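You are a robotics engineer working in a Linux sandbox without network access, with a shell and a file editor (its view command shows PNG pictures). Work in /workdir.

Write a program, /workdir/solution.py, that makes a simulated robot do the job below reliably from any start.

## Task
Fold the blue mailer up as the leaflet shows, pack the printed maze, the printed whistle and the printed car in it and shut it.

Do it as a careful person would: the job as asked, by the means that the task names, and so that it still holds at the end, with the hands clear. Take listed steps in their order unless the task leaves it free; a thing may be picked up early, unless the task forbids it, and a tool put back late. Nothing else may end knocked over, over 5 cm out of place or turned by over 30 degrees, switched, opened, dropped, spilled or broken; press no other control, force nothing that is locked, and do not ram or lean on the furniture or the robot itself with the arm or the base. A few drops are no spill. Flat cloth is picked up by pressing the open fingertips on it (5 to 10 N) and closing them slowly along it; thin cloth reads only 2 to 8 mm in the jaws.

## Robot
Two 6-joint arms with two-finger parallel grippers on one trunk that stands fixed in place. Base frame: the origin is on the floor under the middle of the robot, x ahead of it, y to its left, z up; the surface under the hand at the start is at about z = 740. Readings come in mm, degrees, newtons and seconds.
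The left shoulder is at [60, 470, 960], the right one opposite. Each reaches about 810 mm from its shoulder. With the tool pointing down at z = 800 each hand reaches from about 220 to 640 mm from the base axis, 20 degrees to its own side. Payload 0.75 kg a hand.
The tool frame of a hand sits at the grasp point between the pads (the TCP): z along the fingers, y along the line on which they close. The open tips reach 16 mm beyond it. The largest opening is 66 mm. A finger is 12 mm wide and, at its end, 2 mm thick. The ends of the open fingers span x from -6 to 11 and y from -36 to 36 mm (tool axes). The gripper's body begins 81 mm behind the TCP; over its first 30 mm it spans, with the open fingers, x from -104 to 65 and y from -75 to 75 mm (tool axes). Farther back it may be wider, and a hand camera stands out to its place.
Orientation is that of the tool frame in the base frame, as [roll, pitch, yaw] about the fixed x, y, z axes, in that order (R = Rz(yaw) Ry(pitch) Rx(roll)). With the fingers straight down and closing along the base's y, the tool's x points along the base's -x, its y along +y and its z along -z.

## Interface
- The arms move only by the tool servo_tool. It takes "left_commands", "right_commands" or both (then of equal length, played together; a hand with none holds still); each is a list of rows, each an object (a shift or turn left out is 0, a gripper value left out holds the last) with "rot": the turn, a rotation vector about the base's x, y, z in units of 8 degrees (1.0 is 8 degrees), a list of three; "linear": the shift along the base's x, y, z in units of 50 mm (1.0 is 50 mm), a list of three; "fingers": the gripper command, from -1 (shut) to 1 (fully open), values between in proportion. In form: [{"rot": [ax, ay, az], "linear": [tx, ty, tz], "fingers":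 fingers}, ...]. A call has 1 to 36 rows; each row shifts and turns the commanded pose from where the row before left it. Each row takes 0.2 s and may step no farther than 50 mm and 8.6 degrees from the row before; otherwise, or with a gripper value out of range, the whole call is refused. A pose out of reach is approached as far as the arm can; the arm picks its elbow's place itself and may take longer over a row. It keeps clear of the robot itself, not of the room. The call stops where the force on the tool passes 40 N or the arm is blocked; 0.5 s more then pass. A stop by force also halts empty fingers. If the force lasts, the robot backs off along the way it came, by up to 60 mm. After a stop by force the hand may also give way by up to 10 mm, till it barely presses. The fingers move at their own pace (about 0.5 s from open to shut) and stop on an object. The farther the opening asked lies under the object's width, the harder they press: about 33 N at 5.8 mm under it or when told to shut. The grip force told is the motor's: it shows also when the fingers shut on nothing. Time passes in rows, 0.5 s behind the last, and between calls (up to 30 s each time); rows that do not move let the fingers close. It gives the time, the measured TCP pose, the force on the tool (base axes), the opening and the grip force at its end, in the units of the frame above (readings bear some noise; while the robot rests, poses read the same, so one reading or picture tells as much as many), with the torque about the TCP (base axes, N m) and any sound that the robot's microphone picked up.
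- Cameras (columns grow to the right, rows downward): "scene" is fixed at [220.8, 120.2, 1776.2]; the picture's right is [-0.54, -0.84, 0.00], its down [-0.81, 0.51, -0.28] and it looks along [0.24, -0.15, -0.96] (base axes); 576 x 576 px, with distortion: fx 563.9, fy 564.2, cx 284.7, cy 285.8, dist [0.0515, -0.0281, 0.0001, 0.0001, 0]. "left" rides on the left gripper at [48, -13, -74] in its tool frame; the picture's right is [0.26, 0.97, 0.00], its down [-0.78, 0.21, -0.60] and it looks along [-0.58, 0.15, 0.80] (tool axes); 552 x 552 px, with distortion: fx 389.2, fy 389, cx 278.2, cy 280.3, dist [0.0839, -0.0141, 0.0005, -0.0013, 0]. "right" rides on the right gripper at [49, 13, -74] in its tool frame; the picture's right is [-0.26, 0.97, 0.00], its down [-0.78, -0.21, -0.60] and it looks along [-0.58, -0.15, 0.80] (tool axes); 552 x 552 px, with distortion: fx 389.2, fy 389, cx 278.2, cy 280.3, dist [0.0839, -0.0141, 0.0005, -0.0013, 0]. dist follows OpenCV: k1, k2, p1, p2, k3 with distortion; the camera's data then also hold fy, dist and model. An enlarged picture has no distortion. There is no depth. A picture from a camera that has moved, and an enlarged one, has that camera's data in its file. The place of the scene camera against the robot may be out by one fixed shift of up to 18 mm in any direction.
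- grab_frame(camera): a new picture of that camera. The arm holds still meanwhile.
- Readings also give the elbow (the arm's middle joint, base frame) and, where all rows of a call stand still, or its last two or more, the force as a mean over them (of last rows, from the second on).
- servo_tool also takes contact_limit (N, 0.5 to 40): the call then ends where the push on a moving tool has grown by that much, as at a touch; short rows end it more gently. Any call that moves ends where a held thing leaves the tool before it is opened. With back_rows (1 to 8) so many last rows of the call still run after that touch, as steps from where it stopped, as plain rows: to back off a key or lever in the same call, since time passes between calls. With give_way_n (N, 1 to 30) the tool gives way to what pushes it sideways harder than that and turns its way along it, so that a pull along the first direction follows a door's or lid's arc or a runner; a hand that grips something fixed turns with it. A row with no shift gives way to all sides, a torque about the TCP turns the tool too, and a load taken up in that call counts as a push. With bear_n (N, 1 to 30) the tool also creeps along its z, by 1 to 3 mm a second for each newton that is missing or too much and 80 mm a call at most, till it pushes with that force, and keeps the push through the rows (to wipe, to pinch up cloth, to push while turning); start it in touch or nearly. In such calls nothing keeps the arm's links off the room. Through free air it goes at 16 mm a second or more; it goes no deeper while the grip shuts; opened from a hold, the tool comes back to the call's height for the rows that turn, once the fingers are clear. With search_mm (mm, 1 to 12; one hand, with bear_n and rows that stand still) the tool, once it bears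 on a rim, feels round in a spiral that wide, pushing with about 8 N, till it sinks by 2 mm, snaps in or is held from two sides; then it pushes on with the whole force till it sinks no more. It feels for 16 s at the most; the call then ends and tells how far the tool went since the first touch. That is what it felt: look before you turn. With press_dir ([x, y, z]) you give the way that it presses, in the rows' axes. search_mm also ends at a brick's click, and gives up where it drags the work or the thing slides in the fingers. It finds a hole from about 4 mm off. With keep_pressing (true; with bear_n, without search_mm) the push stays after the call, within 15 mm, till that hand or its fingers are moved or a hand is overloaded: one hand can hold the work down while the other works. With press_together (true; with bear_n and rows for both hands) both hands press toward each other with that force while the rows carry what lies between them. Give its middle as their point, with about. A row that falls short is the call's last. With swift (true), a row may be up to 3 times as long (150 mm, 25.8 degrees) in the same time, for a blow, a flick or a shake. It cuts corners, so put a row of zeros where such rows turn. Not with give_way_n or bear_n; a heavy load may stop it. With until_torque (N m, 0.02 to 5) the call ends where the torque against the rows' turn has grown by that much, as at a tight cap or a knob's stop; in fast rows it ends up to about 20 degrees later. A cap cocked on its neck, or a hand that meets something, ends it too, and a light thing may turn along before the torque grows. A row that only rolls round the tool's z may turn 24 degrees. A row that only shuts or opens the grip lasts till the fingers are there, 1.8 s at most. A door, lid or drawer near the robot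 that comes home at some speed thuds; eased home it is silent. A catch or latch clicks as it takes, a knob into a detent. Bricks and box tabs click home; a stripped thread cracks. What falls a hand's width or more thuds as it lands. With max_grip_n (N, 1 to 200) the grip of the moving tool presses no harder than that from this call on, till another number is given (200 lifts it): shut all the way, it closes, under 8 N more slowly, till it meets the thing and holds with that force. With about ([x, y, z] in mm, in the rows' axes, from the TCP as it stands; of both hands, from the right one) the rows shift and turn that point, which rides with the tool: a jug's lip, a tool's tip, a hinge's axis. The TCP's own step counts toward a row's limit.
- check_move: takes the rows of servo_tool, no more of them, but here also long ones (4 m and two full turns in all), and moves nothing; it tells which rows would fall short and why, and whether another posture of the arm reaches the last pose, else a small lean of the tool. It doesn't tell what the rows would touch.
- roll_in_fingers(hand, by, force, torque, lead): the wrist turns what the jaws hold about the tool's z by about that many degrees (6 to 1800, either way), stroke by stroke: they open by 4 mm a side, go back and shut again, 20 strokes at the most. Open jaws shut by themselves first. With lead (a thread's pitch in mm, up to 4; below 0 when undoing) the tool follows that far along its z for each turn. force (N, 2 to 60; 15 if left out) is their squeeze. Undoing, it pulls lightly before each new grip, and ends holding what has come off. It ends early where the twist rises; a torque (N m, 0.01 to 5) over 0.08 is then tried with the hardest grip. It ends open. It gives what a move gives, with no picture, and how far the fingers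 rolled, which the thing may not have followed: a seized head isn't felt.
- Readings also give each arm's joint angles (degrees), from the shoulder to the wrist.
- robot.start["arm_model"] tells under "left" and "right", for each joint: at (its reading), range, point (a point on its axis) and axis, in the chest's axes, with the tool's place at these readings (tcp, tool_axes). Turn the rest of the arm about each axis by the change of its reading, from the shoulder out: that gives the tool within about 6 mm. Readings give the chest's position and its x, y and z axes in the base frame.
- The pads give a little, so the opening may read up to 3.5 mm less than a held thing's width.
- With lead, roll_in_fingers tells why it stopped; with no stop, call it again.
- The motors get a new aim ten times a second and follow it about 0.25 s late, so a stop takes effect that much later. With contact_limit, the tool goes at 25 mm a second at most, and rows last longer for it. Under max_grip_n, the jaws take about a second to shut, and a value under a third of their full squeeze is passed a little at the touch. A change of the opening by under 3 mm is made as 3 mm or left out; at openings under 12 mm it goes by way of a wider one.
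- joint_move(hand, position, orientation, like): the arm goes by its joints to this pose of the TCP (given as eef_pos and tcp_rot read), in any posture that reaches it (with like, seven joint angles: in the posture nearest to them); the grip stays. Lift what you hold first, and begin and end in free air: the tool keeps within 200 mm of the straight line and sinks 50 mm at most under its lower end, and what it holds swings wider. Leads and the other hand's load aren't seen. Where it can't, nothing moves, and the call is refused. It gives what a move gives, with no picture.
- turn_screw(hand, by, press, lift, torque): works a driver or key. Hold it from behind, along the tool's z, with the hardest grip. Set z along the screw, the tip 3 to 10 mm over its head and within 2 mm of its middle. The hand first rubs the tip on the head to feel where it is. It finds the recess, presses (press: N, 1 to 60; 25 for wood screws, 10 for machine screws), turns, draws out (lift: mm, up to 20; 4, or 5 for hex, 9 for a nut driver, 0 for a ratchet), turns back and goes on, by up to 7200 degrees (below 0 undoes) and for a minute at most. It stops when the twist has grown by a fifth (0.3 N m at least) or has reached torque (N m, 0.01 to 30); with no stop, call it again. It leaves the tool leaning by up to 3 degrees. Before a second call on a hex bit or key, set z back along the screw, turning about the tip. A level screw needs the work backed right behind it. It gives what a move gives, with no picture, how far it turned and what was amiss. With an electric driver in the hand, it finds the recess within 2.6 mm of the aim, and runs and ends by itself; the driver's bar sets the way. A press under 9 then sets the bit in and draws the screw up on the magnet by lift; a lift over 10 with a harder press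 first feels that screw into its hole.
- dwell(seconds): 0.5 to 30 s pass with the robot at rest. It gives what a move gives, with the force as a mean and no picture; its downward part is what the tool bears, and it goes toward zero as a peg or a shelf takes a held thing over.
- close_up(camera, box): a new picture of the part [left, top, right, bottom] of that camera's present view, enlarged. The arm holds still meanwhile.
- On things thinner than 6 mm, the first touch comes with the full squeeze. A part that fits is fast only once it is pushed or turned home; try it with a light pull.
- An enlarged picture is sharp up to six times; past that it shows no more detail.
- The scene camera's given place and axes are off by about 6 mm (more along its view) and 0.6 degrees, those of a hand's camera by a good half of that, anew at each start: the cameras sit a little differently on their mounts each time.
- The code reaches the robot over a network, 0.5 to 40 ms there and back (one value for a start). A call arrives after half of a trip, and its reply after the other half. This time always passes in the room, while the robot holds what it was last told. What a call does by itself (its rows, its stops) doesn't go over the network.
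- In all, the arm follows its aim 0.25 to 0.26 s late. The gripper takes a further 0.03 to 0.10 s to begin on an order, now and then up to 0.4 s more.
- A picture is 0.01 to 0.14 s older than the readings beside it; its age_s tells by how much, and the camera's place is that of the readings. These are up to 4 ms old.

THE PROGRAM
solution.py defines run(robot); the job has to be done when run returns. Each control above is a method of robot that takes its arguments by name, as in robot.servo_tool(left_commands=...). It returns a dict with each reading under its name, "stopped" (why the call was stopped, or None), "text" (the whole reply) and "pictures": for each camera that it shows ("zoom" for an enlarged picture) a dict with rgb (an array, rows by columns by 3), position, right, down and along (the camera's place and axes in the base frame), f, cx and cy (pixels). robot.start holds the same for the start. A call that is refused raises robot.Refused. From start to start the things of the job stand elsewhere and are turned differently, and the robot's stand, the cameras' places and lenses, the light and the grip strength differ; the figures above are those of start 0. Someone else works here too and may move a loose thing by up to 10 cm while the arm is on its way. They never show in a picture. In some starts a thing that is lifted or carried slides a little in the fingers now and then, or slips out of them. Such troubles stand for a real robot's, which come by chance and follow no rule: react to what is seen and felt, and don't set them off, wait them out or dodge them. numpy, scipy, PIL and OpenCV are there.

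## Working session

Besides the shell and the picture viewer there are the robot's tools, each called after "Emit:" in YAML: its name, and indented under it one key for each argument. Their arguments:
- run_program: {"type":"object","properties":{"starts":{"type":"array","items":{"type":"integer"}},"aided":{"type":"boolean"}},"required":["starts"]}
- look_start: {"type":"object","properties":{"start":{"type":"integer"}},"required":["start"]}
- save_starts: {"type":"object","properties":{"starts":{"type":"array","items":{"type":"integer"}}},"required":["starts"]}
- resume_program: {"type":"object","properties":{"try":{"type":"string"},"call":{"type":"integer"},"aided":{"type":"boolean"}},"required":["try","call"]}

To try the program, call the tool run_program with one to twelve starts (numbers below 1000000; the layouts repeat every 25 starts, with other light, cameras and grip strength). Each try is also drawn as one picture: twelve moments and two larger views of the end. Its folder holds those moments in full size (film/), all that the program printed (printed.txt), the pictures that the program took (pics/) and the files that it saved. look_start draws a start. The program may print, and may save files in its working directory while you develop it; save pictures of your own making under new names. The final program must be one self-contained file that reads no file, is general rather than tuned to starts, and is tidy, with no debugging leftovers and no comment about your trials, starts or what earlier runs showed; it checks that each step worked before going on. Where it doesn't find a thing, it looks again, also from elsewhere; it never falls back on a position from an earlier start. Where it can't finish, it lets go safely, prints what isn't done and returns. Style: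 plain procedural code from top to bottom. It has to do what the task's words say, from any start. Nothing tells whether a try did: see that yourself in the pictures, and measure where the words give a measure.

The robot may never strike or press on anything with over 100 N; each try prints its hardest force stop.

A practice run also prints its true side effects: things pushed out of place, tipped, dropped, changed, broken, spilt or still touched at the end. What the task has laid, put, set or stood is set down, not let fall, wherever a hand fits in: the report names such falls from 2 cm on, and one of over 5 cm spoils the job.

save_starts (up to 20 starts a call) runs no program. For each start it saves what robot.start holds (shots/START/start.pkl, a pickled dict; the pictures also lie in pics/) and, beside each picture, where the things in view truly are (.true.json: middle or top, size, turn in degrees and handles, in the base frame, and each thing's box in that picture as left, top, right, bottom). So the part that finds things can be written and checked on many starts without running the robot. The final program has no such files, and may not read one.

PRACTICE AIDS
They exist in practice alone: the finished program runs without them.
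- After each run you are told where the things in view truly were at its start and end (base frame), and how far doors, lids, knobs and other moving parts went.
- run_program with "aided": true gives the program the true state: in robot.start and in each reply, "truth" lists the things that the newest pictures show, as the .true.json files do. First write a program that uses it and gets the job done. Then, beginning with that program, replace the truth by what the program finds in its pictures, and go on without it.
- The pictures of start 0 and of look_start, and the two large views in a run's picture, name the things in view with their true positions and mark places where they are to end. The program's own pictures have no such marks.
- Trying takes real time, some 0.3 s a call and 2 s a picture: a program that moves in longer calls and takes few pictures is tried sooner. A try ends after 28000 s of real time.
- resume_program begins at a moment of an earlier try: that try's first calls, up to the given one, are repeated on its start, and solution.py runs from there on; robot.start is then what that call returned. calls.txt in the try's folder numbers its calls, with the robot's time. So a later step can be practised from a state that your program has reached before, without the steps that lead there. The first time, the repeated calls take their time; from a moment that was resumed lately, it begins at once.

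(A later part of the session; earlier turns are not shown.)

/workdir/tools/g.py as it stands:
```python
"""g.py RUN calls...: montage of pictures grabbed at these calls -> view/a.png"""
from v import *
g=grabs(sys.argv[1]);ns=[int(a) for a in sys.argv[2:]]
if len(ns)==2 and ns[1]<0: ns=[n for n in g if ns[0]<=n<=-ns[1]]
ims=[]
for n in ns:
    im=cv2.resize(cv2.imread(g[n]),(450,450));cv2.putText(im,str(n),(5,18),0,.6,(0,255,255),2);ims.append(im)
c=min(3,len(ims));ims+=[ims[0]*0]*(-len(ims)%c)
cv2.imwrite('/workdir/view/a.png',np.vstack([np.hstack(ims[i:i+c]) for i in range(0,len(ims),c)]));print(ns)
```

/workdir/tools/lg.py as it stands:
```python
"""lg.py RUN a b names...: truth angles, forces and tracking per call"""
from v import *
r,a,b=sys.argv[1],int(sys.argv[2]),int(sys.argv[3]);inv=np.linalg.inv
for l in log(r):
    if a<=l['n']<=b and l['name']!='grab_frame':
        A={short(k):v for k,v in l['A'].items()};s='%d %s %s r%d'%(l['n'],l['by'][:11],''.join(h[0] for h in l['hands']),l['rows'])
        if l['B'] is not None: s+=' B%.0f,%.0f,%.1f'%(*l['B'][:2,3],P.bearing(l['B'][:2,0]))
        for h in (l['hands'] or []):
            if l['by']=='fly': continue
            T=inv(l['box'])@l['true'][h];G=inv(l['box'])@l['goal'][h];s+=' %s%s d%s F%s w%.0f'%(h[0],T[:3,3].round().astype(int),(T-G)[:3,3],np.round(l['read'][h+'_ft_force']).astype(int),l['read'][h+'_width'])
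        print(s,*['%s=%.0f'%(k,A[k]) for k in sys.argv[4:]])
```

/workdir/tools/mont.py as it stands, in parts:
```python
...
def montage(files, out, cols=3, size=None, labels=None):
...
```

Emit:
run_program:
  starts: [5,6,7,8,9,10,11,12]
  aided: true

```text
start 5: the program ran to its end; ended at 944 s after 375 calls; force stops 1, the hardest at 45 N; side effects: none; picture: runs/077_start5/film.png
truly, at the start (base frame, mm): blue mailer middle [297.0, -59.0, 741.0], turned -75.0 degrees; printed maze middle [422.0, 209.0, 748.0], turned -171.0 degrees; blue mailer inside top [301.0, -58.0, 743.0], turned -75.0 degrees; printed whistle middle [569.0, 135.0, 748.0], turned -95.0 degrees; printed car middle [546.0, 260.0, 749.0], turned 171.0 degrees; blue mailer back wall middle [386.0, -36.0, 741.0], turned to -0.0 degrees (shut 90.0, open 0.0); blue mailer right back ear middle [414.0, -149.0, 741.0], turned to 0.0 degrees (shut 90.0, open 0.0); blue mailer left back ear middle [355.0, 76.0, 741.0], turned to 0.0 degrees (shut 90.0, open 0.0); blue mailer right outer wall middle [329.0, -181.0, 741.0], turned to -0.0 degrees (shut 90.0, open 0.0); blue mailer lid middle [473.0, -13.0, 741.0], turned to -0.0 degrees (shut 90.0, open 0.0); blue mailer left outer wall middle [265.0, 63.0, 741.0], turned to -0.0 degrees (shut 90.0, open 0.0); blue mailer front wall middle [209.0, -82.0, 741.0], turned to 0.0 degrees (shut 90.0, open 0.0); blue mailer right wall top middle [338.0, -216.0, 741.0], turned to 0.0 degrees (shut 90.0, open 0.0); blue mailer right lid wing middle [500.0, -116.0, 741.0], turned to 0.0 degrees (shut 90.0, open 0.0); blue mailer left lid wing middle [446.0, 90.0, 741.0], turned to 0.0 degrees (shut 90.0, open 0.0); blue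 mailer left wall top middle [256.0, 97.0, 741.0], turned to 0.0 degrees (shut 90.0, open 0.0)
truly, at the end (base frame, mm): blue mailer middle [397.0, -107.0, 741.0], turned -89.0 degrees; printed maze middle [532.0, 348.0, 748.0], turned -156.0 degrees; blue mailer inside top [401.0, -107.0, 743.0], turned -89.0 degrees; printed whistle middle [442.0, 347.0, 748.0], turned -175.0 degrees; printed car middle [546.0, 260.0, 749.0], turned 171.0 degrees; blue mailer left inner wall middle [396.0, -6.0, 806.0], turned to 62.0 degrees (shut 90.0, open 0.0); blue mailer left wall top middle [396.0, 26.0, 796.0], turned to 53.7 degrees (shut 90.0, open 0.0); blue mailer left front ear middle [363.0, -17.0, 773.0], turned to 90.2 degrees (shut 90.0, open 0.0); blue mailer left lid wing middle [463.0, 0.0, 864.0], turned to 1.3 degrees (shut 90.0, open 0.0); blue mailer left outer wall middle [396.0, 7.0, 767.0], turned to 51.9 degrees (shut 90.0, open 0.0); blue mailer right lid wing middle [457.0, -211.0, 865.0], turned to 21.2 degrees (shut 90.0, open 0.0); blue mailer right inner wall middle [399.0, -304.0, 743.0], turned to -0.1 degrees (shut 90.0, open 0.0); blue mailer front wall middle [337.0, -107.0, 774.0], turned to 88.7 degrees (shut 90.0, open 0.0); blue mailer right wall top middle [399.0, -268.0, 742.0], turned to 0.1 degrees (shut 90.0, open 0.0); blue mailer right front ear middle [365.0, -197.0, 773.0], turned to 89.7 degrees (shut 90.0, open 0.0); blue mailer tuck flap middle [469.0, -106.0, 950.0], turned to 0.1 degrees (shut 90.0, open 0.0)
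truly, parts that move: blue mailer back wall turns from 90 (shut) to 0 (open) degrees: -0 at the start, -0.1 to 92.3 on the way, 85.6 at the end; blue mailer right back ear turns from 90 (shut) to 0 (open) degrees: 0 at the start, -22.3 to 151.5 on the way, 90.2 at the end; blue mailer left back ear turns from 90 (shut) to 0 (open) degrees: 0 at the start, -22.3 to 149.6 on the way, 87.7 at the end; blue mailer right outer wall turns from 90 (shut) to 0 (open) degrees: -0 at the start, -0 to 2.8 on the way, 0.6 at the end; blue mailer lid turns from 90 (shut) to 0 (open) degrees: -0 at the start, -0.7 to 7.6 on the way, 1 at the end; blue mailer left outer wall turns from 90 (shut) to 0 (open) degrees: -0 at the start, -0.2 to 90.4 on the way, 51.9 at the end; blue mailer front wall turns from 90 (shut) to 0 (open) degrees: 0 at the start, 0 to 148.1 on the way, 88.7 at the end; blue mailer right wall top turns from 90 (shut) to 0 (open) degrees: 0 at the start, 0 to 0.4 on the way, 0.1 at the end
Not done: the left side is not rolled in

start 6: the program ran to its end; ended at 1513 s after 632 calls; force stops 0; side effects: none; picture: runs/077_start6/film.png
truly, at the start (base frame, mm): blue mailer middle [362.0, -75.0, 741.0], turned -75.0 degrees; printed maze middle [507.0, 213.0, 748.0], turned 158.0 degrees; blue mailer inside top [366.0, -74.0, 743.0], turned -75.0 degrees; printed whistle middle [639.0, 206.0, 748.0], turned -71.0 degrees; printed car middle [526.0, 291.0, 749.0], turned 162.0 degrees; blue mailer front wall middle [274.0, -99.0, 741.0], turned to 0.0 degrees (shut 90.0, open 0.0); blue mailer right front ear middle [306.0, -211.0, 741.0], turned to -0.0 degrees (shut 90.0, open 0.0); blue mailer right outer wall middle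 [396.0, -197.0, 741.0], turned to -0.0 degrees (shut 90.0, open 0.0); blue mailer back wall middle [450.0, -51.0, 741.0], turned to -0.0 degrees (shut 90.0, open 0.0); blue mailer right wall top middle [405.0, -231.0, 741.0], turned to 0.0 degrees (shut 90.0, open 0.0); blue mailer left front ear middle [244.0, 13.0, 741.0], turned to -0.0 degrees (shut 90.0, open 0.0); blue mailer left outer wall middle [328.0, 46.0, 741.0], turned to -0.0 degrees (shut 90.0, open 0.0); blue mailer right back ear middle [480.0, -163.0, 741.0], turned to 0.0 degrees (shut 90.0, open 0.0); transfer tape middle [285.0, 330.0, 750.0], turned -99.0 degrees; blue mailer right inner wall middle [415.0, -265.0, 741.0], turned to 0.0 degrees (shut 90.0, open 0.0); blue mailer left back ear middle [418.0, 61.0, 741.0], turned to 0.0 degrees (shut 90.0, open 0.0)
truly, at the end (base frame, mm): blue mailer middle [392.0, -20.0, 741.0], turned -90.0 degrees; printed maze middle [410.0, -19.0, 751.0], turned 92.0 degrees; blue mailer inside top [396.0, -20.0, 743.0], turned -90.0 degrees; printed whistle middle [410.0, 34.0, 751.0], turned -17.0 degrees; printed car middle [410.0, -71.0, 752.0], turned -179.0 degrees; transfer tape middle [285.0, 330.0, 750.0], turned -99.0 degrees; blue mailer right wall top middle [393.0, -110.0, 807.0], turned to 81.8 degrees (shut 90.0, open 0.0); blue mailer right outer wall middle [393.0, -113.0, 774.0], turned to 89.6 degrees (shut 90.0, open 0.0); blue mailer right inner wall middle [393.0, -106.0, 775.0], turned to 97.5 degrees (shut 90.0, open 0.0); blue mailer right lid wing middle [393.0, -100.0, 780.0], turned to 95.0 degrees (shut 90.0, open 0.0); blue mailer left wall top middle [392.0, 70.0, 807.0], turned to 82.1 degrees (shut 90.0, open 0.0);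 blue mailer left outer wall middle [392.0, 74.0, 774.0], turned to 89.6 degrees (shut 90.0, open 0.0); blue mailer left front ear middle [358.0, 70.0, 773.0], turned to 89.6 degrees (shut 90.0, open 0.0); blue mailer left inner wall middle [392.0, 67.0, 775.0], turned to 97.2 degrees (shut 90.0, open 0.0); blue mailer left lid wing middle [392.0, 59.0, 780.0], turned to 97.2 degrees (shut 90.0, open 0.0); blue mailer lid middle [392.0, -20.0, 804.0], turned to 91.2 degrees (shut 90.0, open 0.0)
truly, parts that move: blue mailer front wall turns from 90 (shut) to 0 (open) degrees: 0 at the start, 0 to 148 on the way, 89.3 at the end; blue mailer right front ear turns from 90 (shut) to 0 (open) degrees: -0 at the start, -27.8 to 147.7 on the way, 89.5 at the end; blue mailer right outer wall turns from 90 (shut) to 0 (open) degrees: -0 at the start, -0.1 to 90.4 on the way, 89.6 at the end; blue mailer back wall turns from 90 (shut) to 0 (open) degrees: -0 at the start, -0.1 to 139.9 on the way, 91.1 at the end; blue mailer right wall top turns from 90 (shut) to 0 (open) degrees: 0 at the start, 0 to 99.7 on the way, 81.8 at the end; blue mailer left front ear turns from 90 (shut) to 0 (open) degrees: -0 at the start, -27.8 to 152.9 on the way, 89.6 at the end; blue mailer left outer wall turns from 90 (shut) to 0 (open) degrees: -0 at the start, -0.1 to 90.4 on the way, 89.6 at the end; blue mailer right back ear turns from 90 (shut) to 0 (open) degrees: 0 at the start, -26.9 to 150.5 on the way, 89.5 at the end
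ok

start 7: the program ran to its end; ended at 1449 s after 602 calls; force stops 0; side effects: none; picture: runs/077_start7/film.png
truly, at the start (base frame, mm): blue mailer middle [344.0, -62.0, 741.0], turned -112.0 degrees; printed maze middle [308.0, 250.0, 748.0], turned -179.0 degrees; blue mailer inside top [348.0, -63.0, 743.0], turned -112.0 degrees; printed whistle middle [528.0, 73.0, 748.0], turned -91.0 degrees; printed car middle [467.0, 213.0, 749.0], turned -170.0 degrees; blue mailer back wall middle [429.0, -97.0, 741.0], turned to -0.0 degrees (shut 90.0, open 0.0); blue mailer right outer wall middle [296.0, -178.0, 741.0], turned to -0.0 degrees (shut 90.0, open 0.0); blue mailer front wall middle [260.0, -27.0, 741.0], turned to 0.0 degrees (shut 90.0, open 0.0); blue mailer right back ear middle [383.0, -204.0, 741.0], turned to 0.0 degrees (shut 90.0, open 0.0); blue mailer right wall top middle [282.0, -211.0, 741.0], turned to 0.0 degrees (shut 90.0, open 0.0); blue mailer right front ear middle [217.0, -135.0, 741.0], turned to -0.0 degrees (shut 90.0, open 0.0); blue mailer left outer wall middle [392.0, 55.0, 741.0], turned to -0.0 degrees (shut 90.0, open 0.0); blue mailer left back ear middle [472.0, 11.0, 741.0], turned to 0.0 degrees (shut 90.0, open 0.0); blue mailer lid middle [512.0, -131.0, 741.0], turned to -0.0 degrees (shut 90.0, open 0.0); blue mailer right inner wall middle [269.0, -244.0, 741.0], turned to 0.0 degrees (shut 90.0, open 0.0); blue mailer left front ear middle [305.0, 80.0, 741.0], turned to -0.0 degrees (shut 90.0, open 0.0)
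truly, at the end (base frame, mm): blue mailer middle [400.0, -12.0, 741.0], turned -90.0 degrees; printed maze middle [414.0, -13.0, 751.0], turned -179.0 degrees; blue mailer inside top [404.0, -12.0, 743.0], turned -90.0 degrees; printed whistle middle [420.0, 38.0, 751.0], turned -17.0 degrees; printed car middle [416.0, -65.0, 752.0], turned -178.0 degrees; transfer tape middle [285.0, 330.0, 750.0], turned -99.0 degrees; blue mailer right wall top middle [400.0, -102.0, 807.0], turned to 81.9 degrees (shut 90.0, open 0.0); blue mailer right outer wall middle [400.0, -106.0, 774.0], turned to 89.6 degrees (shut 90.0, open 0.0); blue mailer right inner wall middle [400.0, -98.0, 775.0], turned to 97.4 degrees (shut 90.0, open 0.0); blue mailer right lid wing middle [401.0, -92.0, 780.0], turned to 95.3 degrees (shut 90.0, open 0.0); blue mailer left wall top middle [399.0, 78.0, 807.0], turned to 81.3 degrees (shut 90.0, open 0.0); blue mailer left outer wall middle [399.0, 82.0, 774.0], turned to 89.6 degrees (shut 90.0, open 0.0); blue mailer left front ear middle [366.0, 78.0, 773.0], turned to 89.5 degrees (shut 90.0, open 0.0); blue mailer left inner wall middle [399.0, 74.0, 776.0], turned to 98.0 degrees (shut 90.0, open 0.0); blue mailer left lid wing middle [400.0, 68.0, 780.0], turned to 94.6 degrees (shut 90.0, open 0.0); blue mailer lid middle [400.0, -12.0, 804.0], turned to 91.2 degrees (shut 90.0, open 0.0)
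truly, parts that move: blue mailer back wall turns from 90 (shut) to 0 (open) degrees: -0 at the start, -0.1 to 139.9 on the way, 91.1 at the end; blue mailer right outer wall turns from 90 (shut) to 0 (open) degrees: -0 at the start, -0.1 to 90.4 on the way, 89.6 at the end; blue mailer front wall turns from 90 (shut) to 0 (open) degrees: 0 at the start, 0 to 149.2 on the way, 89.3 at the end; blue mailer right back ear turns from 90 (shut) to 0 (open) degrees: 0 at the start, -25.7 to 149.9 on the way, 89.5 at the end; blue mailer right wall top turns from 90 (shut) to 0 (open) degrees: 0 at the start, 0 to 99.3 on the way, 81.9 at the end; blue mailer right front ear turns from 90 (shut) to 0 (open) degrees: -0 at the start, -31.5 to 151.4 on the way, 89.5 at the end; blue mailer left outer wall turns from 90 (shut) to 0 (open) degrees: -0 at the start, -0.2 to 90.4 on the way, 89.6 at the end; blue mailer left back ear turns from 90 (shut) to 0 (open) degrees: 0 at the start, -25.7 to 153.3 on the way, 89.5 at the end
ok

start 8: the program ran to its end; ended at 1504 s after 613 calls; force stops 0; side effects: none; picture: runs/077_start8/film.png
truly, at the start (base frame, mm): blue mailer middle [362.0, -28.0, 741.0], turned -52.0 degrees; printed maze middle [298.0, 242.0, 748.0], turned -149.0 degrees; blue mailer inside top [365.0, -25.0, 743.0], turned -52.0 degrees; printed whistle middle [643.0, 206.0, 748.0], turned -44.0 degrees; printed car middle [457.0, 259.0, 749.0], turned -139.0 degrees; blue mailer front wall middle [290.0, -84.0, 741.0], turned to 0.0 degrees (shut 90.0, open 0.0); blue mailer right outer wall middle [439.0, -127.0, 741.0], turned to -0.0 degrees (shut 90.0, open 0.0); blue mailer right front ear middle [362.0, -175.0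, 741.0], turned to -0.0 degrees (shut 90.0, open 0.0); blue mailer back wall middle [434.0, 29.0, 741.0], turned to -0.0 degrees (shut 90.0, open 0.0); blue mailer left front ear middle [219.0, 8.0, 741.0], turned to -0.0 degrees (shut 90.0, open 0.0); blue mailer left outer wall middle [284.0, 72.0, 741.0], turned to -0.0 degrees (shut 90.0, open 0.0); blue mailer right wall top middle [461.0, -156.0, 741.0], turned to 0.0 degrees (shut 90.0, open 0.0); blue mailer right back ear middle [504.0, -64.0, 741.0], turned to 0.0 degrees (shut 90.0, open 0.0); blue mailer left back ear middle [362.0, 119.0, 741.0], turned to 0.0 degrees (shut 90.0, open 0.0); blue mailer left wall top middle [262.0, 100.0, 741.0], turned to 0.0 degrees (shut 90.0, open 0.0); blue mailer right inner wall middle [483.0, -183.0, 741.0], turned to 0.0 degrees (shut 90.0, open 0.0)
truly, at the end (base frame, mm): blue mailer middle [390.0, -16.0, 741.0], turned -91.0 degrees; printed maze middle [408.0, -16.0, 751.0], turned 180.0 degrees; printed whistle middle [410.0, 37.0, 751.0], turned -18.0 degrees; printed car middle [407.0, -66.0, 752.0], turned 180.0 degrees; transfer tape middle [285.0, 330.0, 750.0], turned -99.0 degrees; blue mailer right wall top middle [389.0, -106.0, 807.0], turned to 80.9 degrees (shut 90.0, open 0.0); blue mailer right outer wall middle [389.0, -109.0, 774.0], turned to 89.6 degrees (shut 90.0, open 0.0); blue mailer right inner wall middle [389.0, -102.0, 776.0], turned to 98.4 degrees (shut 90.0, open 0.0); blue mailer right lid wing middle [390.0, -95.0, 780.0], turned to 97.9 degrees (shut 90.0, open 0.0); blue mailer left wall top middle [391.0, 74.0, 807.0], turned to 80.9 degrees (shut 90.0, open 0.0); blue mailer left outer wall middle [391.0, 78.0, 774.0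], turned to 89.6 degrees (shut 90.0, open 0.0); blue mailer left inner wall middle [391.0, 71.0, 776.0], turned to 98.4 degrees (shut 90.0, open 0.0); blue mailer left lid wing middle [392.0, 63.0, 780.0], turned to 97.5 degrees (shut 90.0, open 0.0); blue mailer lid middle [390.0, -16.0, 804.0], turned to 91.1 degrees (shut 90.0, open 0.0); blue mailer front wall middle [331.0, -15.0, 774.0], turned to 89.3 degrees (shut 90.0, open 0.0); blue mailer tuck flap middle [334.0, -15.0, 773.0], turned to 88.5 degrees (shut 90.0, open 0.0)
truly, parts that move: blue mailer front wall turns from 90 (shut) to 0 (open) degrees: 0 at the start, 0 to 149.3 on the way, 89.3 at the end; blue mailer right outer wall turns from 90 (shut) to 0 (open) degrees: -0 at the start, -0.1 to 90.4 on the way, 89.6 at the end; blue mailer right front ear turns from 90 (shut) to 0 (open) degrees: -0 at the start, -31.9 to 154.9 on the way, 89.5 at the end; blue mailer back wall turns from 90 (shut) to 0 (open) degrees: -0 at the start, -0.1 to 140.5 on the way, 91.1 at the end; blue mailer left front ear turns from 90 (shut) to 0 (open) degrees: -0 at the start, -31.9 to 150.6 on the way, 89.5 at the end; blue mailer left outer wall turns from 90 (shut) to 0 (open) degrees: -0 at the start, -0.2 to 90.4 on the way, 89.6 at the end; blue mailer right wall top turns from 90 (shut) to 0 (open) degrees: 0 at the start, 0 to 99.3 on the way, 80.9 at the end; blue mailer right back ear turns from 90 (shut) to 0 (open) degrees: 0 at the start, -25.3 to 149.5 on the way, 89.5 at the end
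ok

start 9: the program ran to its end; ended at 1474 s after 614 calls; force stops 0; side effects: none; picture: runs/077_start9/film.png
truly, at the start (base frame, mm): blue mailer middle [314.0, -104.0, 741.0], turned -69.0 degrees; printed maze middle [513.0, 267.0, 748.0], turned -174.0 degrees; blue mailer inside top [318.0, -102.0, 743.0], turned -69.0 degrees; printed whistle middle [623.0, 76.0, 748.0], turned -42.0 degrees; printed car middle [412.0, 225.0, 749.0], turned -132.0 degrees; transfer tape middle [285.0, 230.0, 750.0], turned -99.0 degrees; blue mailer back wall middle [400.0, -71.0, 741.0], turned to -0.0 degrees (shut 90.0, open 0.0); blue mailer right outer wall middle [358.0, -222.0, 741.0], turned to -0.0 degrees (shut 90.0, open 0.0); blue mailer front wall middle [228.0, -136.0, 741.0], turned to 0.0 degrees (shut 90.0, open 0.0); blue mailer right back ear middle [439.0, -181.0, 741.0], turned to 0.0 degrees (shut 90.0, open 0.0); blue mailer right front ear middle [270.0, -244.0, 741.0], turned to -0.0 degrees (shut 90.0, open 0.0); blue mailer right wall top middle [371.0, -255.0, 741.0], turned to 0.0 degrees (shut 90.0, open 0.0); blue mailer left outer wall middle [269.0, 14.0, 741.0], turned to -0.0 degrees (shut 90.0, open 0.0); blue mailer left lid wing middle [447.0, 60.0, 741.0], turned to 0.0 degrees (shut 90.0, open 0.0); blue mailer left back ear middle [357.0, 37.0, 741.0], turned to 0.0 degrees (shut 90.0, open 0.0); blue mailer right inner wall middle [383.0, -288.0, 741.0], turned to 0.0 degrees (shut 90.0, open 0.0)
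truly, at the end (base frame, mm): blue mailer middle [390.0, -15.0, 741.0], turned -90.0 degrees; printed maze middle [405.0, -17.0, 751.0], turned 180.0 degrees; blue mailer inside top [394.0, -15.0, 743.0], turned -90.0 degrees; printed whistle middle [401.0, 44.0, 751.0], turned 163.0 degrees; printed car middle [408.0, -67.0, 752.0], turned 180.0 degrees; transfer tape middle [285.0, 230.0, 750.0], turned -99.0 degrees; blue mailer right wall top middle [390.0, -105.0, 807.0], turned to 81.4 degrees (shut 90.0, open 0.0); blue mailer right outer wall middle [390.0, -109.0, 774.0], turned to 89.6 degrees (shut 90.0, open 0.0); blue mailer right inner wall middle [390.0, -102.0, 776.0], turned to 97.9 degrees (shut 90.0, open 0.0); blue mailer right lid wing middle [391.0, -94.0, 780.0], turned to 98.7 degrees (shut 90.0, open 0.0); blue mailer left wall top middle [390.0, 75.0, 807.0], turned to 80.9 degrees (shut 90.0, open 0.0); blue mailer left outer wall middle [390.0, 78.0, 774.0], turned to 89.6 degrees (shut 90.0, open 0.0); blue mailer left front ear middle [357.0, 75.0, 773.0], turned to 89.6 degrees (shut 90.0, open 0.0); blue mailer left inner wall middle [390.0, 71.0, 776.0], turned to 98.4 degrees (shut 90.0, open 0.0); blue mailer left lid wing middle [391.0, 64.0, 780.0], turned to 96.6 degrees (shut 90.0, open 0.0); blue mailer lid middle [390.0, -15.0, 804.0], turned to 91.1 degrees (shut 90.0, open 0.0)
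truly, parts that move: blue mailer back wall turns from 90 (shut) to 0 (open) degrees: -0 at the start, -0.1 to 139.7 on the way, 91.1 at the end; blue mailer right outer wall turns from 90 (shut) to 0 (open) degrees: -0 at the start, -0.1 to 90.4 on the way, 89.6 at the end; blue mailer front wall turns from 90 (shut) to 0 (open) degrees: 0 at the start, 0 to 148.7 on the way, 89.3 at the end; blue mailer right back ear turns from 90 (shut) to 0 (open) degrees: 0 at the start, -23.7 to 157.4 on the way, 89.5 at the end; blue mailer right front ear turns from 90 (shut) to 0 (open) degrees: -0 at the start, -29.1 to 150 on the way, 89.5 at the end; blue mailer right wall top turns from 90 (shut) to 0 (open) degrees: 0 at the start, 0 to 98.4 on the way, 81.4 at the end; blue mailer left outer wall turns from 90 (shut) to 0 (open) degrees: -0 at the start, -0.2 to 90.4 on the way, 89.6 at the end; blue mailer left lid wing turns from 90 (shut) to 0 (open) degrees: 0 at the start, 0 to 161.4 on the way, 96.6 at the end
ok

start 10: the program ran to its end; ended at 1515 s after 616 calls; force stops 0; side effects: none; picture: runs/077_start10/film.png
truly, at the start (base frame, mm): blue mailer middle [342.0, -88.0, 741.0], turned -102.0 degrees; printed maze middle [323.0, 220.0, 748.0], turned 169.0 degrees; blue mailer inside top [346.0, -89.0, 743.0], turned -102.0 degrees; printed whistle middle [500.0, 135.0, 748.0], turned -52.0 degrees; printed car middle [460.0, 279.0, 749.0], turned -128.0 degrees; blue mailer front wall middle [253.0, -69.0, 741.0], turned to 0.0 degrees (shut 90.0, open 0.0); blue mailer back wall middle [432.0, -107.0, 741.0], turned to -0.0 degrees (shut 90.0, open 0.0); blue mailer right outer wall middle [316.0, -211.0, 741.0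], turned to -0.0 degrees (shut 90.0, open 0.0); blue mailer right front ear middle [230.0, -183.0, 741.0], turned to -0.0 degrees (shut 90.0, open 0.0); blue mailer right back ear middle [406.0, -220.0, 741.0], turned to 0.0 degrees (shut 90.0, open 0.0); blue mailer right wall top middle [308.0, -246.0, 741.0], turned to 0.0 degrees (shut 90.0, open 0.0); blue mailer left outer wall middle [369.0, 35.0, 741.0], turned to -0.0 degrees (shut 90.0, open 0.0); blue mailer left front ear middle [278.0, 45.0, 741.0], turned to -0.0 degrees (shut 90.0, open 0.0); blue mailer left back ear middle [455.0, 7.0, 741.0], turned to 0.0 degrees (shut 90.0, open 0.0); blue mailer right inner wall middle [301.0, -281.0, 741.0], turned to 0.0 degrees (shut 90.0, open 0.0); blue mailer left wall top middle [376.0, 71.0, 741.0], turned to 0.0 degrees (shut 90.0, open 0.0)
truly, at the end (base frame, mm): blue mailer middle [399.0, -19.0, 741.0], turned -90.0 degrees; printed maze middle [415.0, -22.0, 751.0], turned -180.0 degrees; blue mailer inside top [403.0, -19.0, 743.0], turned -90.0 degrees; printed whistle middle [418.0, 31.0, 751.0], turned -17.0 degrees; printed car middle [416.0, -73.0, 752.0], turned -180.0 degrees; transfer tape middle [285.0, 330.0, 750.0], turned -99.0 degrees; blue mailer right wall top middle [399.0, -109.0, 807.0], turned to 81.5 degrees (shut 90.0, open 0.0); blue mailer right outer wall middle [399.0, -113.0, 774.0], turned to 89.6 degrees (shut 90.0, open 0.0); blue mailer right inner wall middle [399.0, -105.0, 776.0], turned to 97.7 degrees (shut 90.0, open 0.0); blue mailer right lid wing middle [400.0, -99.0, 780.0], turned to 94.1 degrees (shut 90.0, open 0.0); blue mailer left wall top middle [399.0, 71.0, 807.0], turned to 80.7 degrees (shut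 90.0, open 0.0); blue mailer left outer wall middle [399.0, 74.0, 774.0], turned to 89.6 degrees (shut 90.0, open 0.0); blue mailer left front ear middle [366.0, 71.0, 773.0], turned to 89.5 degrees (shut 90.0, open 0.0); blue mailer left inner wall middle [399.0, 67.0, 776.0], turned to 98.6 degrees (shut 90.0, open 0.0); blue mailer left lid wing middle [400.0, 61.0, 780.0], turned to 94.4 degrees (shut 90.0, open 0.0); blue mailer lid middle [400.0, -19.0, 804.0], turned to 91.4 degrees (shut 90.0, open 0.0)
truly, parts that move: blue mailer front wall turns from 90 (shut) to 0 (open) degrees: 0 at the start, 0 to 147.7 on the way, 89.4 at the end; blue mailer back wall turns from 90 (shut) to 0 (open) degrees: -0 at the start, -0.1 to 92.3 on the way, 90.8 at the end; blue mailer right outer wall turns from 90 (shut) to 0 (open) degrees: -0 at the start, -0.1 to 90.4 on the way, 89.6 at the end; blue mailer right front ear turns from 90 (shut) to 0 (open) degrees: -0 at the start, -27.3 to 157.2 on the way, 89.5 at the end; blue mailer right back ear turns from 90 (shut) to 0 (open) degrees: 0 at the start, -27.4 to 146.2 on the way, 89.5 at the end; blue mailer right wall top turns from 90 (shut) to 0 (open) degrees: 0 at the start, 0 to 99.3 on the way, 81.5 at the end; blue mailer left outer wall turns from 90 (shut) to 0 (open) degrees: -0 at the start, -0.2 to 90.4 on the way, 89.6 at the end; blue mailer left front ear turns from 90 (shut) to 0 (open) degrees: -0 at the start, -27.3 to 151.9 on the way, 89.5 at the end
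ok

start 11: the program ran to its end; ended at 798 s after 382 calls; force stops 4, the hardest at 40 N; side effects: order box is still touched; picture: runs/077_start11/film.png
truly, at the start (base frame, mm): blue mailer middle [308.0, -82.0, 741.0], turned -84.0 degrees; printed maze middle [320.0, 250.0, 748.0], turned 166.0 degrees; blue mailer inside top [312.0, -82.0, 743.0], turned -84.0 degrees; printed whistle middle [442.0, 162.0, 748.0], turned -54.0 degrees; printed car middle [444.0, 268.0, 749.0], turned -165.0 degrees; blue mailer back wall middle [399.0, -73.0, 741.0], turned to -0.0 degrees (shut 90.0, open 0.0); blue mailer right back ear middle [409.0, -189.0, 741.0], turned to 0.0 degrees (shut 90.0, open 0.0); blue mailer right outer wall middle [321.0, -208.0, 741.0], turned to -0.0 degrees (shut 90.0, open 0.0); blue mailer front wall middle [217.0, -92.0, 741.0], turned to 0.0 degrees (shut 90.0, open 0.0); blue mailer left back ear middle [386.0, 42.0, 741.0], turned to 0.0 degrees (shut 90.0, open 0.0); blue mailer left outer wall middle [295.0, 43.0, 741.0], turned to -0.0 degrees (shut 90.0, open 0.0); blue mailer lid middle [489.0, -64.0, 741.0], turned to -0.0 degrees (shut 90.0, open 0.0); blue mailer right wall top middle [324.0, -244.0, 741.0], turned to 0.0 degrees (shut 90.0, open 0.0); blue mailer right front ear middle [230.0, -207.0, 741.0], turned to -0.0 degrees (shut 90.0, open 0.0); blue mailer left wall top middle [292.0, 79.0, 741.0], turned to 0.0 degrees (shut 90.0, open 0.0); blue mailer left front ear middle [207.0, 24.0, 741.0], turned to -0.0 degrees (shut 90.0, open 0.0)
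truly, at the end (base frame, mm): blue mailer middle [397.0, -100.0, 741.0], turned -88.0 degrees; printed maze middle [373.0, 347.0, 748.0], turned -155.0 degrees; blue mailer inside top [401.0, -100.0, 743.0], turned -88.0 degrees; printed whistle middle [546.0, 350.0, 748.0], turned 11.0 degrees; printed car middle [451.0, 347.0, 749.0], turned -154.0 degrees; blue mailer back wall middle [461.0, -98.0, 774.0], turned to 81.7 degrees (shut 90.0, open 0.0); blue mailer left outer wall middle [394.0, 26.0, 742.0], turned to 0.7 degrees (shut 90.0, open 0.0); blue mailer front wall middle [308.0, -103.0, 753.0], turned to 21.2 degrees (shut 90.0, open 0.0); blue mailer left back ear middle [461.0, 18.0, 772.0], turned to -9.1 degrees (shut 90.0, open 0.0); blue mailer left front ear middle [306.0, 13.0, 753.0], turned to 0.0 degrees (shut 90.0, open 0.0); blue mailer left wall top middle [393.0, 61.0, 742.0], turned to 0.2 degrees (shut 90.0, open 0.0); blue mailer lid middle [473.0, -98.0, 863.0], turned to 0.4 degrees (shut 90.0, open 0.0); blue mailer left lid wing middle [470.0, 8.0, 863.0], turned to 0.2 degrees (shut 90.0, open 0.0); blue mailer left inner wall middle [391.0, 97.0, 743.0], turned to -0.0 degrees (shut 90.0, open 0.0); blue mailer right outer wall middle [401.0, -226.0, 742.0], turned to 0.2 degrees (shut 90.0, open 0.0); blue mailer right back ear middle [468.0, -214.0, 772.0], turned to -9.1 degrees (shut 90.0, open 0.0)
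truly, parts that move: blue mailer back wall turns from 90 (shut) to 0 (open) degrees: -0 at the start, -0.1 to 139.3 on the way, 81.7 at the end; blue mailer right back ear turns from 90 (shut) to 0 (open) degrees: 0 at the start, -21.7 to 0 on the way, -9.1 at the end; blue mailer right outer wall turns from 90 (shut) to 0 (open) degrees: -0 at the start, -0.1 to 0.4 on the way, 0.2 at the end; blue mailer front wall turns from 90 (shut) to 0 (open) degrees: 0 at the start, 0 to 44.5 on the way, 21.2 at the end; blue mailer left back ear turns from 90 (shut) to 0 (open) degrees: 0 at the start, -21.7 to 0.4 on the way, -9.1 at the end; blue mailer left outer wall turns from 90 (shut) to 0 (open) degrees: -0 at the start, -0.1 to 0.8 on the way, 0.7 at the end; blue mailer lid turns from 90 (shut) to 0 (open) degrees: -0 at the start, -0.8 to 8.1 on the way, 0.4 at the end; blue mailer right wall top turns from 90 (shut) to 0 (open) degrees: 0 at the start, 0 to 0.7 on the way, 0.3 at the end
Not done: the front wall could not be raised

start 12: the program ran to its end; ended at 1490 s after 616 calls; force stops 0; side effects: none; picture: runs/077_start12/film.png
truly, at the start (base frame, mm): blue mailer middle [303.0, -90.0, 741.0], turned -52.0 degrees; printed maze middle [410.0, 249.0, 748.0], turned -173.0 degrees; blue mailer inside top [306.0, -88.0, 743.0], turned -52.0 degrees; printed whistle middle [606.0, 103.0, 748.0], turned -78.0 degrees; printed car middle [505.0, 205.0, 749.0], turned 166.0 degrees; blue mailer left lid wing middle [380.0, 106.0, 741.0], turned to 0.0 degrees (shut 90.0, open 0.0); transfer tape middle [285.0, 230.0, 750.0], turned -99.0 degrees; blue mailer left back ear middle [301.0, 57.0, 741.0], turned to 0.0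 degrees (shut 90.0, open 0.0); blue mailer tuck flap middle [513.0, 76.0, 741.0], turned to -0.0 degrees (shut 90.0, open 0.0); blue mailer lid middle [445.0, 22.0, 741.0], turned to -0.0 degrees (shut 90.0, open 0.0); blue mailer back wall middle [375.0, -33.0, 741.0], turned to -0.0 degrees (shut 90.0, open 0.0); blue mailer right outer wall middle [381.0, -189.0, 741.0], turned to -0.0 degrees (shut 90.0, open 0.0); blue mailer front wall middle [231.0, -147.0, 741.0], turned to 0.0 degrees (shut 90.0, open 0.0); blue mailer right back ear middle [446.0, -126.0, 741.0], turned to 0.0 degrees (shut 90.0, open 0.0); blue mailer right wall top middle [403.0, -217.0, 741.0], turned to 0.0 degrees (shut 90.0, open 0.0); blue mailer right front ear middle [304.0, -237.0, 741.0], turned to -0.0 degrees (shut 90.0, open 0.0)
truly, at the end (base frame, mm): blue mailer middle [380.0, -23.0, 741.0], turned -90.0 degrees; printed maze middle [398.0, -23.0, 751.0], turned -179.0 degrees; blue mailer inside top [384.0, -23.0, 743.0], turned -90.0 degrees; printed whistle middle [401.0, 31.0, 751.0], turned -19.0 degrees; printed car middle [397.0, -75.0, 752.0], turned 179.0 degrees; transfer tape middle [285.0, 230.0, 750.0], turned -99.0 degrees; blue mailer right wall top middle [380.0, -113.0, 807.0], turned to 80.7 degrees (shut 90.0, open 0.0); blue mailer right outer wall middle [380.0, -116.0, 774.0], turned to 89.6 degrees (shut 90.0, open 0.0); blue mailer right inner wall middle [380.0, -109.0, 776.0], turned to 98.6 degrees (shut 90.0, open 0.0); blue mailer right lid wing middle [381.0, -103.0, 780.0], turned to 93.5 degrees (shut 90.0, open 0.0); blue mailer left wall top middle [380.0, 67.0, 807.0], turned to 81.5 degrees (shut 90.0, open 0.0); blue mailer left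 outer wall middle [380.0, 71.0, 774.0], turned to 89.6 degrees (shut 90.0, open 0.0); blue mailer left front ear middle [347.0, 67.0, 773.0], turned to 89.5 degrees (shut 90.0, open 0.0); blue mailer left inner wall middle [380.0, 64.0, 776.0], turned to 97.8 degrees (shut 90.0, open 0.0); blue mailer left lid wing middle [381.0, 57.0, 780.0], turned to 95.1 degrees (shut 90.0, open 0.0); blue mailer lid middle [380.0, -23.0, 804.0], turned to 91.2 degrees (shut 90.0, open 0.0)
truly, parts that move: blue mailer left lid wing turns from 90 (shut) to 0 (open) degrees: 0 at the start, 0 to 159 on the way, 95.1 at the end; blue mailer left back ear turns from 90 (shut) to 0 (open) degrees: 0 at the start, -27.8 to 153 on the way, 89.5 at the end; blue mailer tuck flap turns from 90 (shut) to 0 (open) degrees: -0 at the start, -0 to 112.8 on the way, 88.4 at the end; blue mailer lid turns from 90 (shut) to 0 (open) degrees: -0 at the start, -3.9 to 91.2 on the way, 91.2 at the end; blue mailer back wall turns from 90 (shut) to 0 (open) degrees: -0 at the start, -0.1 to 140.2 on the way, 91.1 at the end; blue mailer right outer wall turns from 90 (shut) to 0 (open) degrees: -0 at the start, -0.1 to 90.4 on the way, 89.6 at the end; blue mailer front wall turns from 90 (shut) to 0 (open) degrees: 0 at the start, 0 to 149.4 on the way, 89.3 at the end; blue mailer right back ear turns from 90 (shut) to 0 (open) degrees: 0 at the start, -27.8 to 150.3 on the way, 89.5 at the end
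ok
```

```bash
cd /workdir; python3 tools/ev.py 077
```

```text
077_start10 == step 13 call 616 t 1515 real 762 ['misfit 0.35'] | drag x2, pry_front x3, straighten back x1, straighten front x1, flatten_wing right x1
     446 slip roll_side
     448 slip roll_side
     close: fold_wing:r.cube/wingR=-1 fold_wing:l.cube/wingL=-1 close_lid:r.rail/tuck=-1
077_start11 == step 5 call 186 t 413 real 208 ['misfit 0.26'] | drag x3, pry_front x7, recover x4
     205 STOP  stopped in row 3 (left hand): the force on the tool passed its limit pry
     SETBACK 205 pry_front stopped in row 3 (left hand): the force on the tool passed its limit at 40 N (the readin
     233 STOP  stopped in row 3 (left hand): the force on the tool passed its limit pry
     SETBACK 233 pry_front stopped in row 3 (left hand): the force on the tool passed its limit at 40 N (the readin
     319 STOP  stopped in row 2 (left hand): the force on the tool passed its limit pry
     SETBACK 319 pry_front stopped in row 2 (left hand): the force on the tool passed its limit at 40 N (the readin
     347 STOP  stopped in row 3 (left hand): the force on the tool passed its limit pry
     SETBACK 347 pry_front stopped in row 3 (left hand): the force on the tool passed its limit at 40 N (the readin
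     GIVEUP the front wall could not be raised
     close: 
077_start12 == step 13 call 616 t 1490 real 750 ['misfit 0.37'] | drag x3, pry_front x2, straighten back x1, straighten front x1, flatten_wing right x1
     383 slip pinch_side
     close: fold_wing:r.cube/wingR=-1 fold_wing:l.cube/wingL=-1 close_lid:r.rail/tuck=-1
077_start5 == step 8 call 305 t 779 real 393 ['misfit 0.28'] | drag x2, pry_front x2, straighten back x1, straighten front x1, recover x1
     354 slip roll_side
     356 slip roll_side
     362 STOP  stopped in row 2 (right hand): the force on the tool passed its limitstay
     SETBACK 362 roll_side stopped in row 2 (right hand): the force on the tool passed its limit at 45 N (the readi
     GIVEUP the left side is not rolled in
     close: 
077_start6 == step 13 call 632 t 1513 real 787 ['misfit 0.43'] | drag x3, pull x2, straighten back x1, straighten front x1, flatten_wing right x1
     392 slip roll_side
     394 slip roll_side
     462 slip roll_side
     464 slip roll_side
     close: lift_side:r.rail/innerR=1 fold_wing:r.cube/wingR=-1 fold_wing:l.cube/wingL=-1 close_lid:r.rail/tuck=-1
077_start7 == step 13 call 602 t 1450 real 745 ['misfit 0.29'] | drag x3, straighten back x1, straighten front x1, flatten_wing right x1
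     436 slip roll_side
     close: fold_wing:r.cube/wingR=-1 fold_wing:l.cube/wingL=-1 close_lid:r.rail/tuck=-1
077_start8 == step 13 call 613 t 1504 real 767 ['misfit 0.42'] | drag x3, straighten back x1, straighten front x1, pull x2, flatten_wing right x1
     369 slip roll_side
     close: fold_wing:r.cube/wingR=-1 fold_wing:l.cube/wingL=-1 close_lid:r.rail/tuck=-1
077_start9 == step 13 call 614 t 1474 real 748 ['misfit 0.58'] | drag x2, pull x2, straighten back x1, straighten front x1, latch_side left False x1, flatten_wing right x1, pack whistle x2, recover x1
     358 slip roll_side
     361 slip pinch_side
     SETBACK 490 pack the whistle is not in the fingers
     close: fold_wing:r.cube/wingR=-1 fold_wing:l.cube/wingL=-1 close_lid:r.rail/tuck=-1
```

```bash
cd /workdir
sed -n '/step 5/,$p' runs/077_start11/out.txt | cut -c1-150 | grep -v STOP; python3 tools/lg.py 077,11 187 208 front back | grep -v fly;  python3 tools/lg.py 077,11 245 275 front back | grep -v fly
```

```text
== step 5 call 186 t 413 real 208
186 pry_front
   198 see 0.91 394,-101,-0.4 e2,2,-0.1
    SETBACK 205 pry_front stopped in row 3 (left hand): the force on the tool passed its limit at 40 N (the readings are from after the stop); the com
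205 recover
   215 see 0.92 397,-99,2.1 e2,-0,0.1 back=84
215 pry_front
   226 see 0.90 397,-97,2.1 e3,2,0.1
    SETBACK 233 pry_front stopped in row 3 (left hand): the force on the tool passed its limit at 40 N (the readings are from after the stop); the com
233 recover
   243 see 0.90 397,-97,2.6 e2,1,0.2
243 pry_front
   254 see 0.92 397,-96,2.5 e2,1,0.1
   268 see 0.91 397,-95,3.1 e2,2,0.1
268 pry_front
   282 see 0.88 399,-94,4.4 e3,2,0.1
282 drag
   301 see 0.92 397,-104,-0.6 e2,0,0.1
301 pry_front
   312 see 0.92 398,-103,-0.7 e2,2,-0.0
    SETBACK 319 pry_front stopped in row 2 (left hand): the force on the tool passed its limit at 40 N (the readings are from after the stop); the com
319 recover
   329 see 0.92 397,-103,0.1 e1,0,0.2
329 pry_front
   340 see 0.92 398,-101,0.0 e2,2,0.1
    SETBACK 347 pry_front stopped in row 3 (left hand): the force on the tool passed its limit at 40 N (the readings are from after the stop); the com
347 recover
   357 see 0.90 398,-101,0.8 e2,1,0.1 front=1 back=82
357 pry_front
   368 see 0.90 399,-100,0.7 e3,1,0.0
   382 see 0.80 400,-98,1.7 e3,2,0.0 front=21
GIVEUP the front wall could not be raised
187 retreat l r13 B392,-103,-0.4 l[ -1 201  83] d[-0.8 -2.3 -0.6] F[ 0  1 -5] w0 front=0 back=86
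190 hold l r1 B392,-103,-0.4 l[ 0 31 83] d[-0.2 -0.8 -1.1] F[-7 10  1] w0 front=0 back=86
191 bear_down l r5 B392,-103,-0.4 l[ 0 30 13] d[-0.4 -1.9 -0.9] F[-6  9  5] w0 front=0 back=86
192 bear_down l r3 B392,-103,-0.4 l[ 0 29  4] d[-0.1 -2.6  0.2] F[-6  7  5] w0 front=0 back=86
193 bear_down l r2 B392,-103,-0.4 l[ 0 30  3] d[-0.3 -2.3 -0.7] F[-2  4 13] w0 front=0 back=86
194 bear_down l r2 B392,-103,-0.4 l[ 0 30  3] d[-0.2 -2.2 -0.4] F[  7 -11  25] w0 front=0 back=86
200 pry r r4 B392,-102,-0.4 r[-98 -42  13] d[ 0.7 -1.6 -0.5] F[0 1 4] w66 front=0 back=86
201 pry r r3 B392,-102,-0.4 r[-97 -42   5] d[ 1.1 -2.4  0.3] F[0 1 9] w66 front=0 back=86
202 pry r r2 B392,-102,-0.4 r[-97 -42   5] d[ 1.2 -2.4  0.2] F[ 0  2 19] w66 front=0 back=86
203 pry r r5 B392,-102,-0.3 r[-92 -40   5] d[-3.7  0.1 -0.2] F[-8 -8  4] w66 front=0 back=86
204 pry lr r2 B392,-102,-0.3 l[-1 30  3] d[-0.6 -1.7 -0.5] F[ 9 -8 26] w0 r[-91 -40   5] d[ 0.   0.2 -0.2] F[-15  -3  13] w66 front=0 back=85
205 pry r r8 B395,-99,2.0 r[-88 -40  12] d[-13.5  -0.2 -36.8] F[-2 -3  3] w66 front=-0 back=84
206 retreat r r18 B395,-99,2.0 r[-102  -41   45] d[-2.7 -0.8 -5.3] F[ 0  0 -7] w66 front=-0 back=84
208 jump  r0 B395,-99,2.0 front=-0 back=84
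246 hold l r1 B395,-98,2.5 l[-3 32 84] d[-2.7 -0.2 -0.5] F[-8 10  2] w0 front=0 back=83
247 bear_down l r5 B395,-98,2.4 l[-2 31 14] d[-2.4 -1.3 -0.1] F[-6  9  5] w0 front=0 back=83
248 bear_down l r3 B395,-98,2.4 l[-2 30  5] d[-2.5 -1.8  1.3] F[-5  7  4] w0 front=0 back=83
249 bear_down l r2 B395,-98,2.4 l[-2 31  4] d[-2.2 -1.4 -0.3] F[-2  2 13] w0 front=0 back=83
250 bear_down l r2 B395,-98,2.4 l[-2 31  3] d[-2.2 -1.  -0.5] F[ 4 -7 24] w0 front=0 back=83
256 pry r r4 B395,-98,2.5 r[-100  -41   13] d[-1.2 -0.9 -0.4] F[0 1 4] w66 front=0 back=83
257 pry r r3 B395,-98,2.5 r[-99 -42   5] d[-0.9 -1.5  0.3] F[-1 -1 13] w66 front=0 back=83
258 pry r r2 B395,-98,2.5 r[-99 -42   5] d[-0.9 -1.6  0.3] F[-2  0 18] w66 front=0 back=83
259 pry r r5 B395,-98,2.5 r[-95 -40   5] d[-6.6  0.2 -0.2] F[-11  -8  10] w66 front=0 back=83
260 pry lr r2 B395,-98,2.5 l[-3 31  3] d[-2.2 -0.4 -0.7] F[ 6 -2 24] w0 r[-92 -41   5] d[ 2.1 -0.7 -0. ] F[-10  -1   8] w66 front=0 back=83
261 pry r r8 B395,-97,3.0 r[-68 -47  49] d[ 8.8 -7.1 -1.9] F[-1 -2 -6] w66 front=0 back=83
262 pry  r0 B395,-97,3.0 front=0 back=83
263 pry lr r1 B395,-97,3.0 l[-4 31  3] d[-2.8  0.1 -0.8] F[ 1 -3 26] w0 r[-79 -41  53] d[-0.1 -0.7  0.2] F[ 7  8 -4] w66 front=0 back=83
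264 pry r r7 B395,-97,3.0 r[-99 -39 100] d[ 0.1  0.6 -0.3] F[ 0 -1 -6] w66 front=0 back=83
270 pry r r4 B395,-97,3.0 r[-99 -39  13] d[-0.2  0.8 -0.6] F[1 2 4] w66 front=0 back=83
271 pry r r3 B395,-97,3.0 r[-98 -40   5] d[0.3 0.1 0.2] F[ 0  1 10] w66 front=0 back=83
272 pry r r2 B395,-97,3.0 r[-98 -40   5] d[0.2 0.1 0. ] F[ 0  0 19] w66 front=0 back=83
273 pry r r5 B395,-97,3.1 r[-94 -39   5] d[-5.4  1.4 -0.1] F[-12  -9  12] w66 front=0 back=83
274 pry lr r2 B395,-97,3.1 l[-3 30  3] d[-2.9  0.5 -1. ] F[ 9 -6 27] w0 r[-91 -39   5] d[1.3 1.1 0.2] F[-11   1  13] w66 front=0 back=83
275 pry r r8 B397,-96,4.3 r[-67 -45  48] d[ 8.8 -5.4 -1.9] F[-1 -1 -5] w66 front=0 back=83
```

```bash
cd /workdir && python3 tools/lg.py 077,5 346 368 outerL topL innerL front back| grep -v fly; python3 tools/lg.py 077,5 300 314 | grep bear
```

```text
350 roll_side l r4 B394,-101,1.2 l[-21 224  84] d[-0.7  0.2  1. ] F[ 2 -2  4] w66 outerL=51 topL=1 innerL=18 front=89 back=87
351 roll_side l r33 B395,-101,1.2 l[-10  74  65] d[ 0.4 -0.8  3.2] F[-9 17  2] w66 outerL=90 topL=51 innerL=41 front=89 back=87
352 roll_side l r4 B395,-101,1.2 l[-10  69  54] d[-0.2 -0.9  3.3] F[-8 16  3] w56 outerL=90 topL=64 innerL=43 front=89 back=87
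353 roll_side l r3 B395,-101,1.2 l[-10  69  42] d[-0.4 -2.6  2.8] F[ 4 -4  4] w50 outerL=90 topL=79 innerL=42 front=89 back=87
354 roll_side l r3 B395,-101,1.2 l[-10  72  34] d[ 0.  -2.9  4.1] F[ 0 -2  0] w42 outerL=90 topL=92 innerL=42 front=89 back=87
355 roll_side lr r1 B395,-101,1.2 l[-10  72  34] d[ 0.2 -2.9  3.7] F[ 4 -7  3] w42 r[-64 -49   5] d[-1.4 -5.1 -0.1] F[-4 -1 28] w66 outerL=90 topL=92 innerL=41 front=89 back=87
356 roll_side l r3 B395,-102,0.9 l[-9 77 31] d[ 1.4 -3.3  7.8] F[-5  7 -1] w32 outerL=90 topL=99 innerL=47 front=89 back=87
357 roll_side lr r1 B395,-102,0.9 l[-9 77 30] d[ 1.5 -2.9  7.3] F[ 10 -16  -1] w31 r[-64 -49   5] d[-1.1 -5.3  0. ] F[-4 -4 28] w66 outerL=90 topL=99 innerL=48 front=89 back=87
358 pinch_side l r2 B395,-102,0.9 l[-9 78 18] d[ 0.6 -1.4  2.5] F[-8 13  2] w31 outerL=90 topL=99 innerL=58 front=89 back=87
359 pinch_side l r3 B395,-102,0.9 l[-10  80  17] d[ 0.1 -3.7  2.3] F[ 5 -6  6] w25 outerL=89 topL=98 innerL=64 front=89 back=87
360 pinch_side l r11 B393,-101,2.1 l[-14  89  26] d[-3.7 -0.6 -8.4] F[  8 -14 -13] w9 outerL=90 topL=70 innerL=110 front=89 back=87
361 pinch_side l r2 B393,-101,2.1 l[-14  89  26] d[-3.7 -0.6 -8.1] F[  0  -2 -14] w9 outerL=90 topL=70 innerL=110 front=89 back=87
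362 seat_tabs l r3 B394,-101,2.1 l[-14  89  27] d[-3.6 -0.6 -6.6] F[-4  7 -1] w8 outerL=90 topL=70 innerL=110 front=89 back=87
363 release l r3 B394,-100,2.0 l[-14  88  30] d[-0.3 -1.4  2.8] F[ 0 -1 -4] w28 outerL=90 topL=69 innerL=109 front=89 back=86
364 retreat l r36 B397,-103,0.5 l[-8 76 53] d[ 2.3  4.2 -3.7] F[ 11 -15  -5] w29 outerL=90 topL=63 innerL=78 front=89 back=86
365 retreat l r36 B397,-107,0.6 l[-21 225  94] d[-0.  -0.5  0.2] F[-2  2 -5] w28 outerL=52 topL=54 innerL=62 front=89 back=86
366 retreat l r3 B397,-107,0.6 l[-21 227 126] d[-0.7 -1.6  0.6] F[-2  1 -5] w28 outerL=52 topL=54 innerL=62 front=89 back=86
368 jump  r0 B397,-107,0.6 outerL=52 topL=54 innerL=62 front=89 back=86
```

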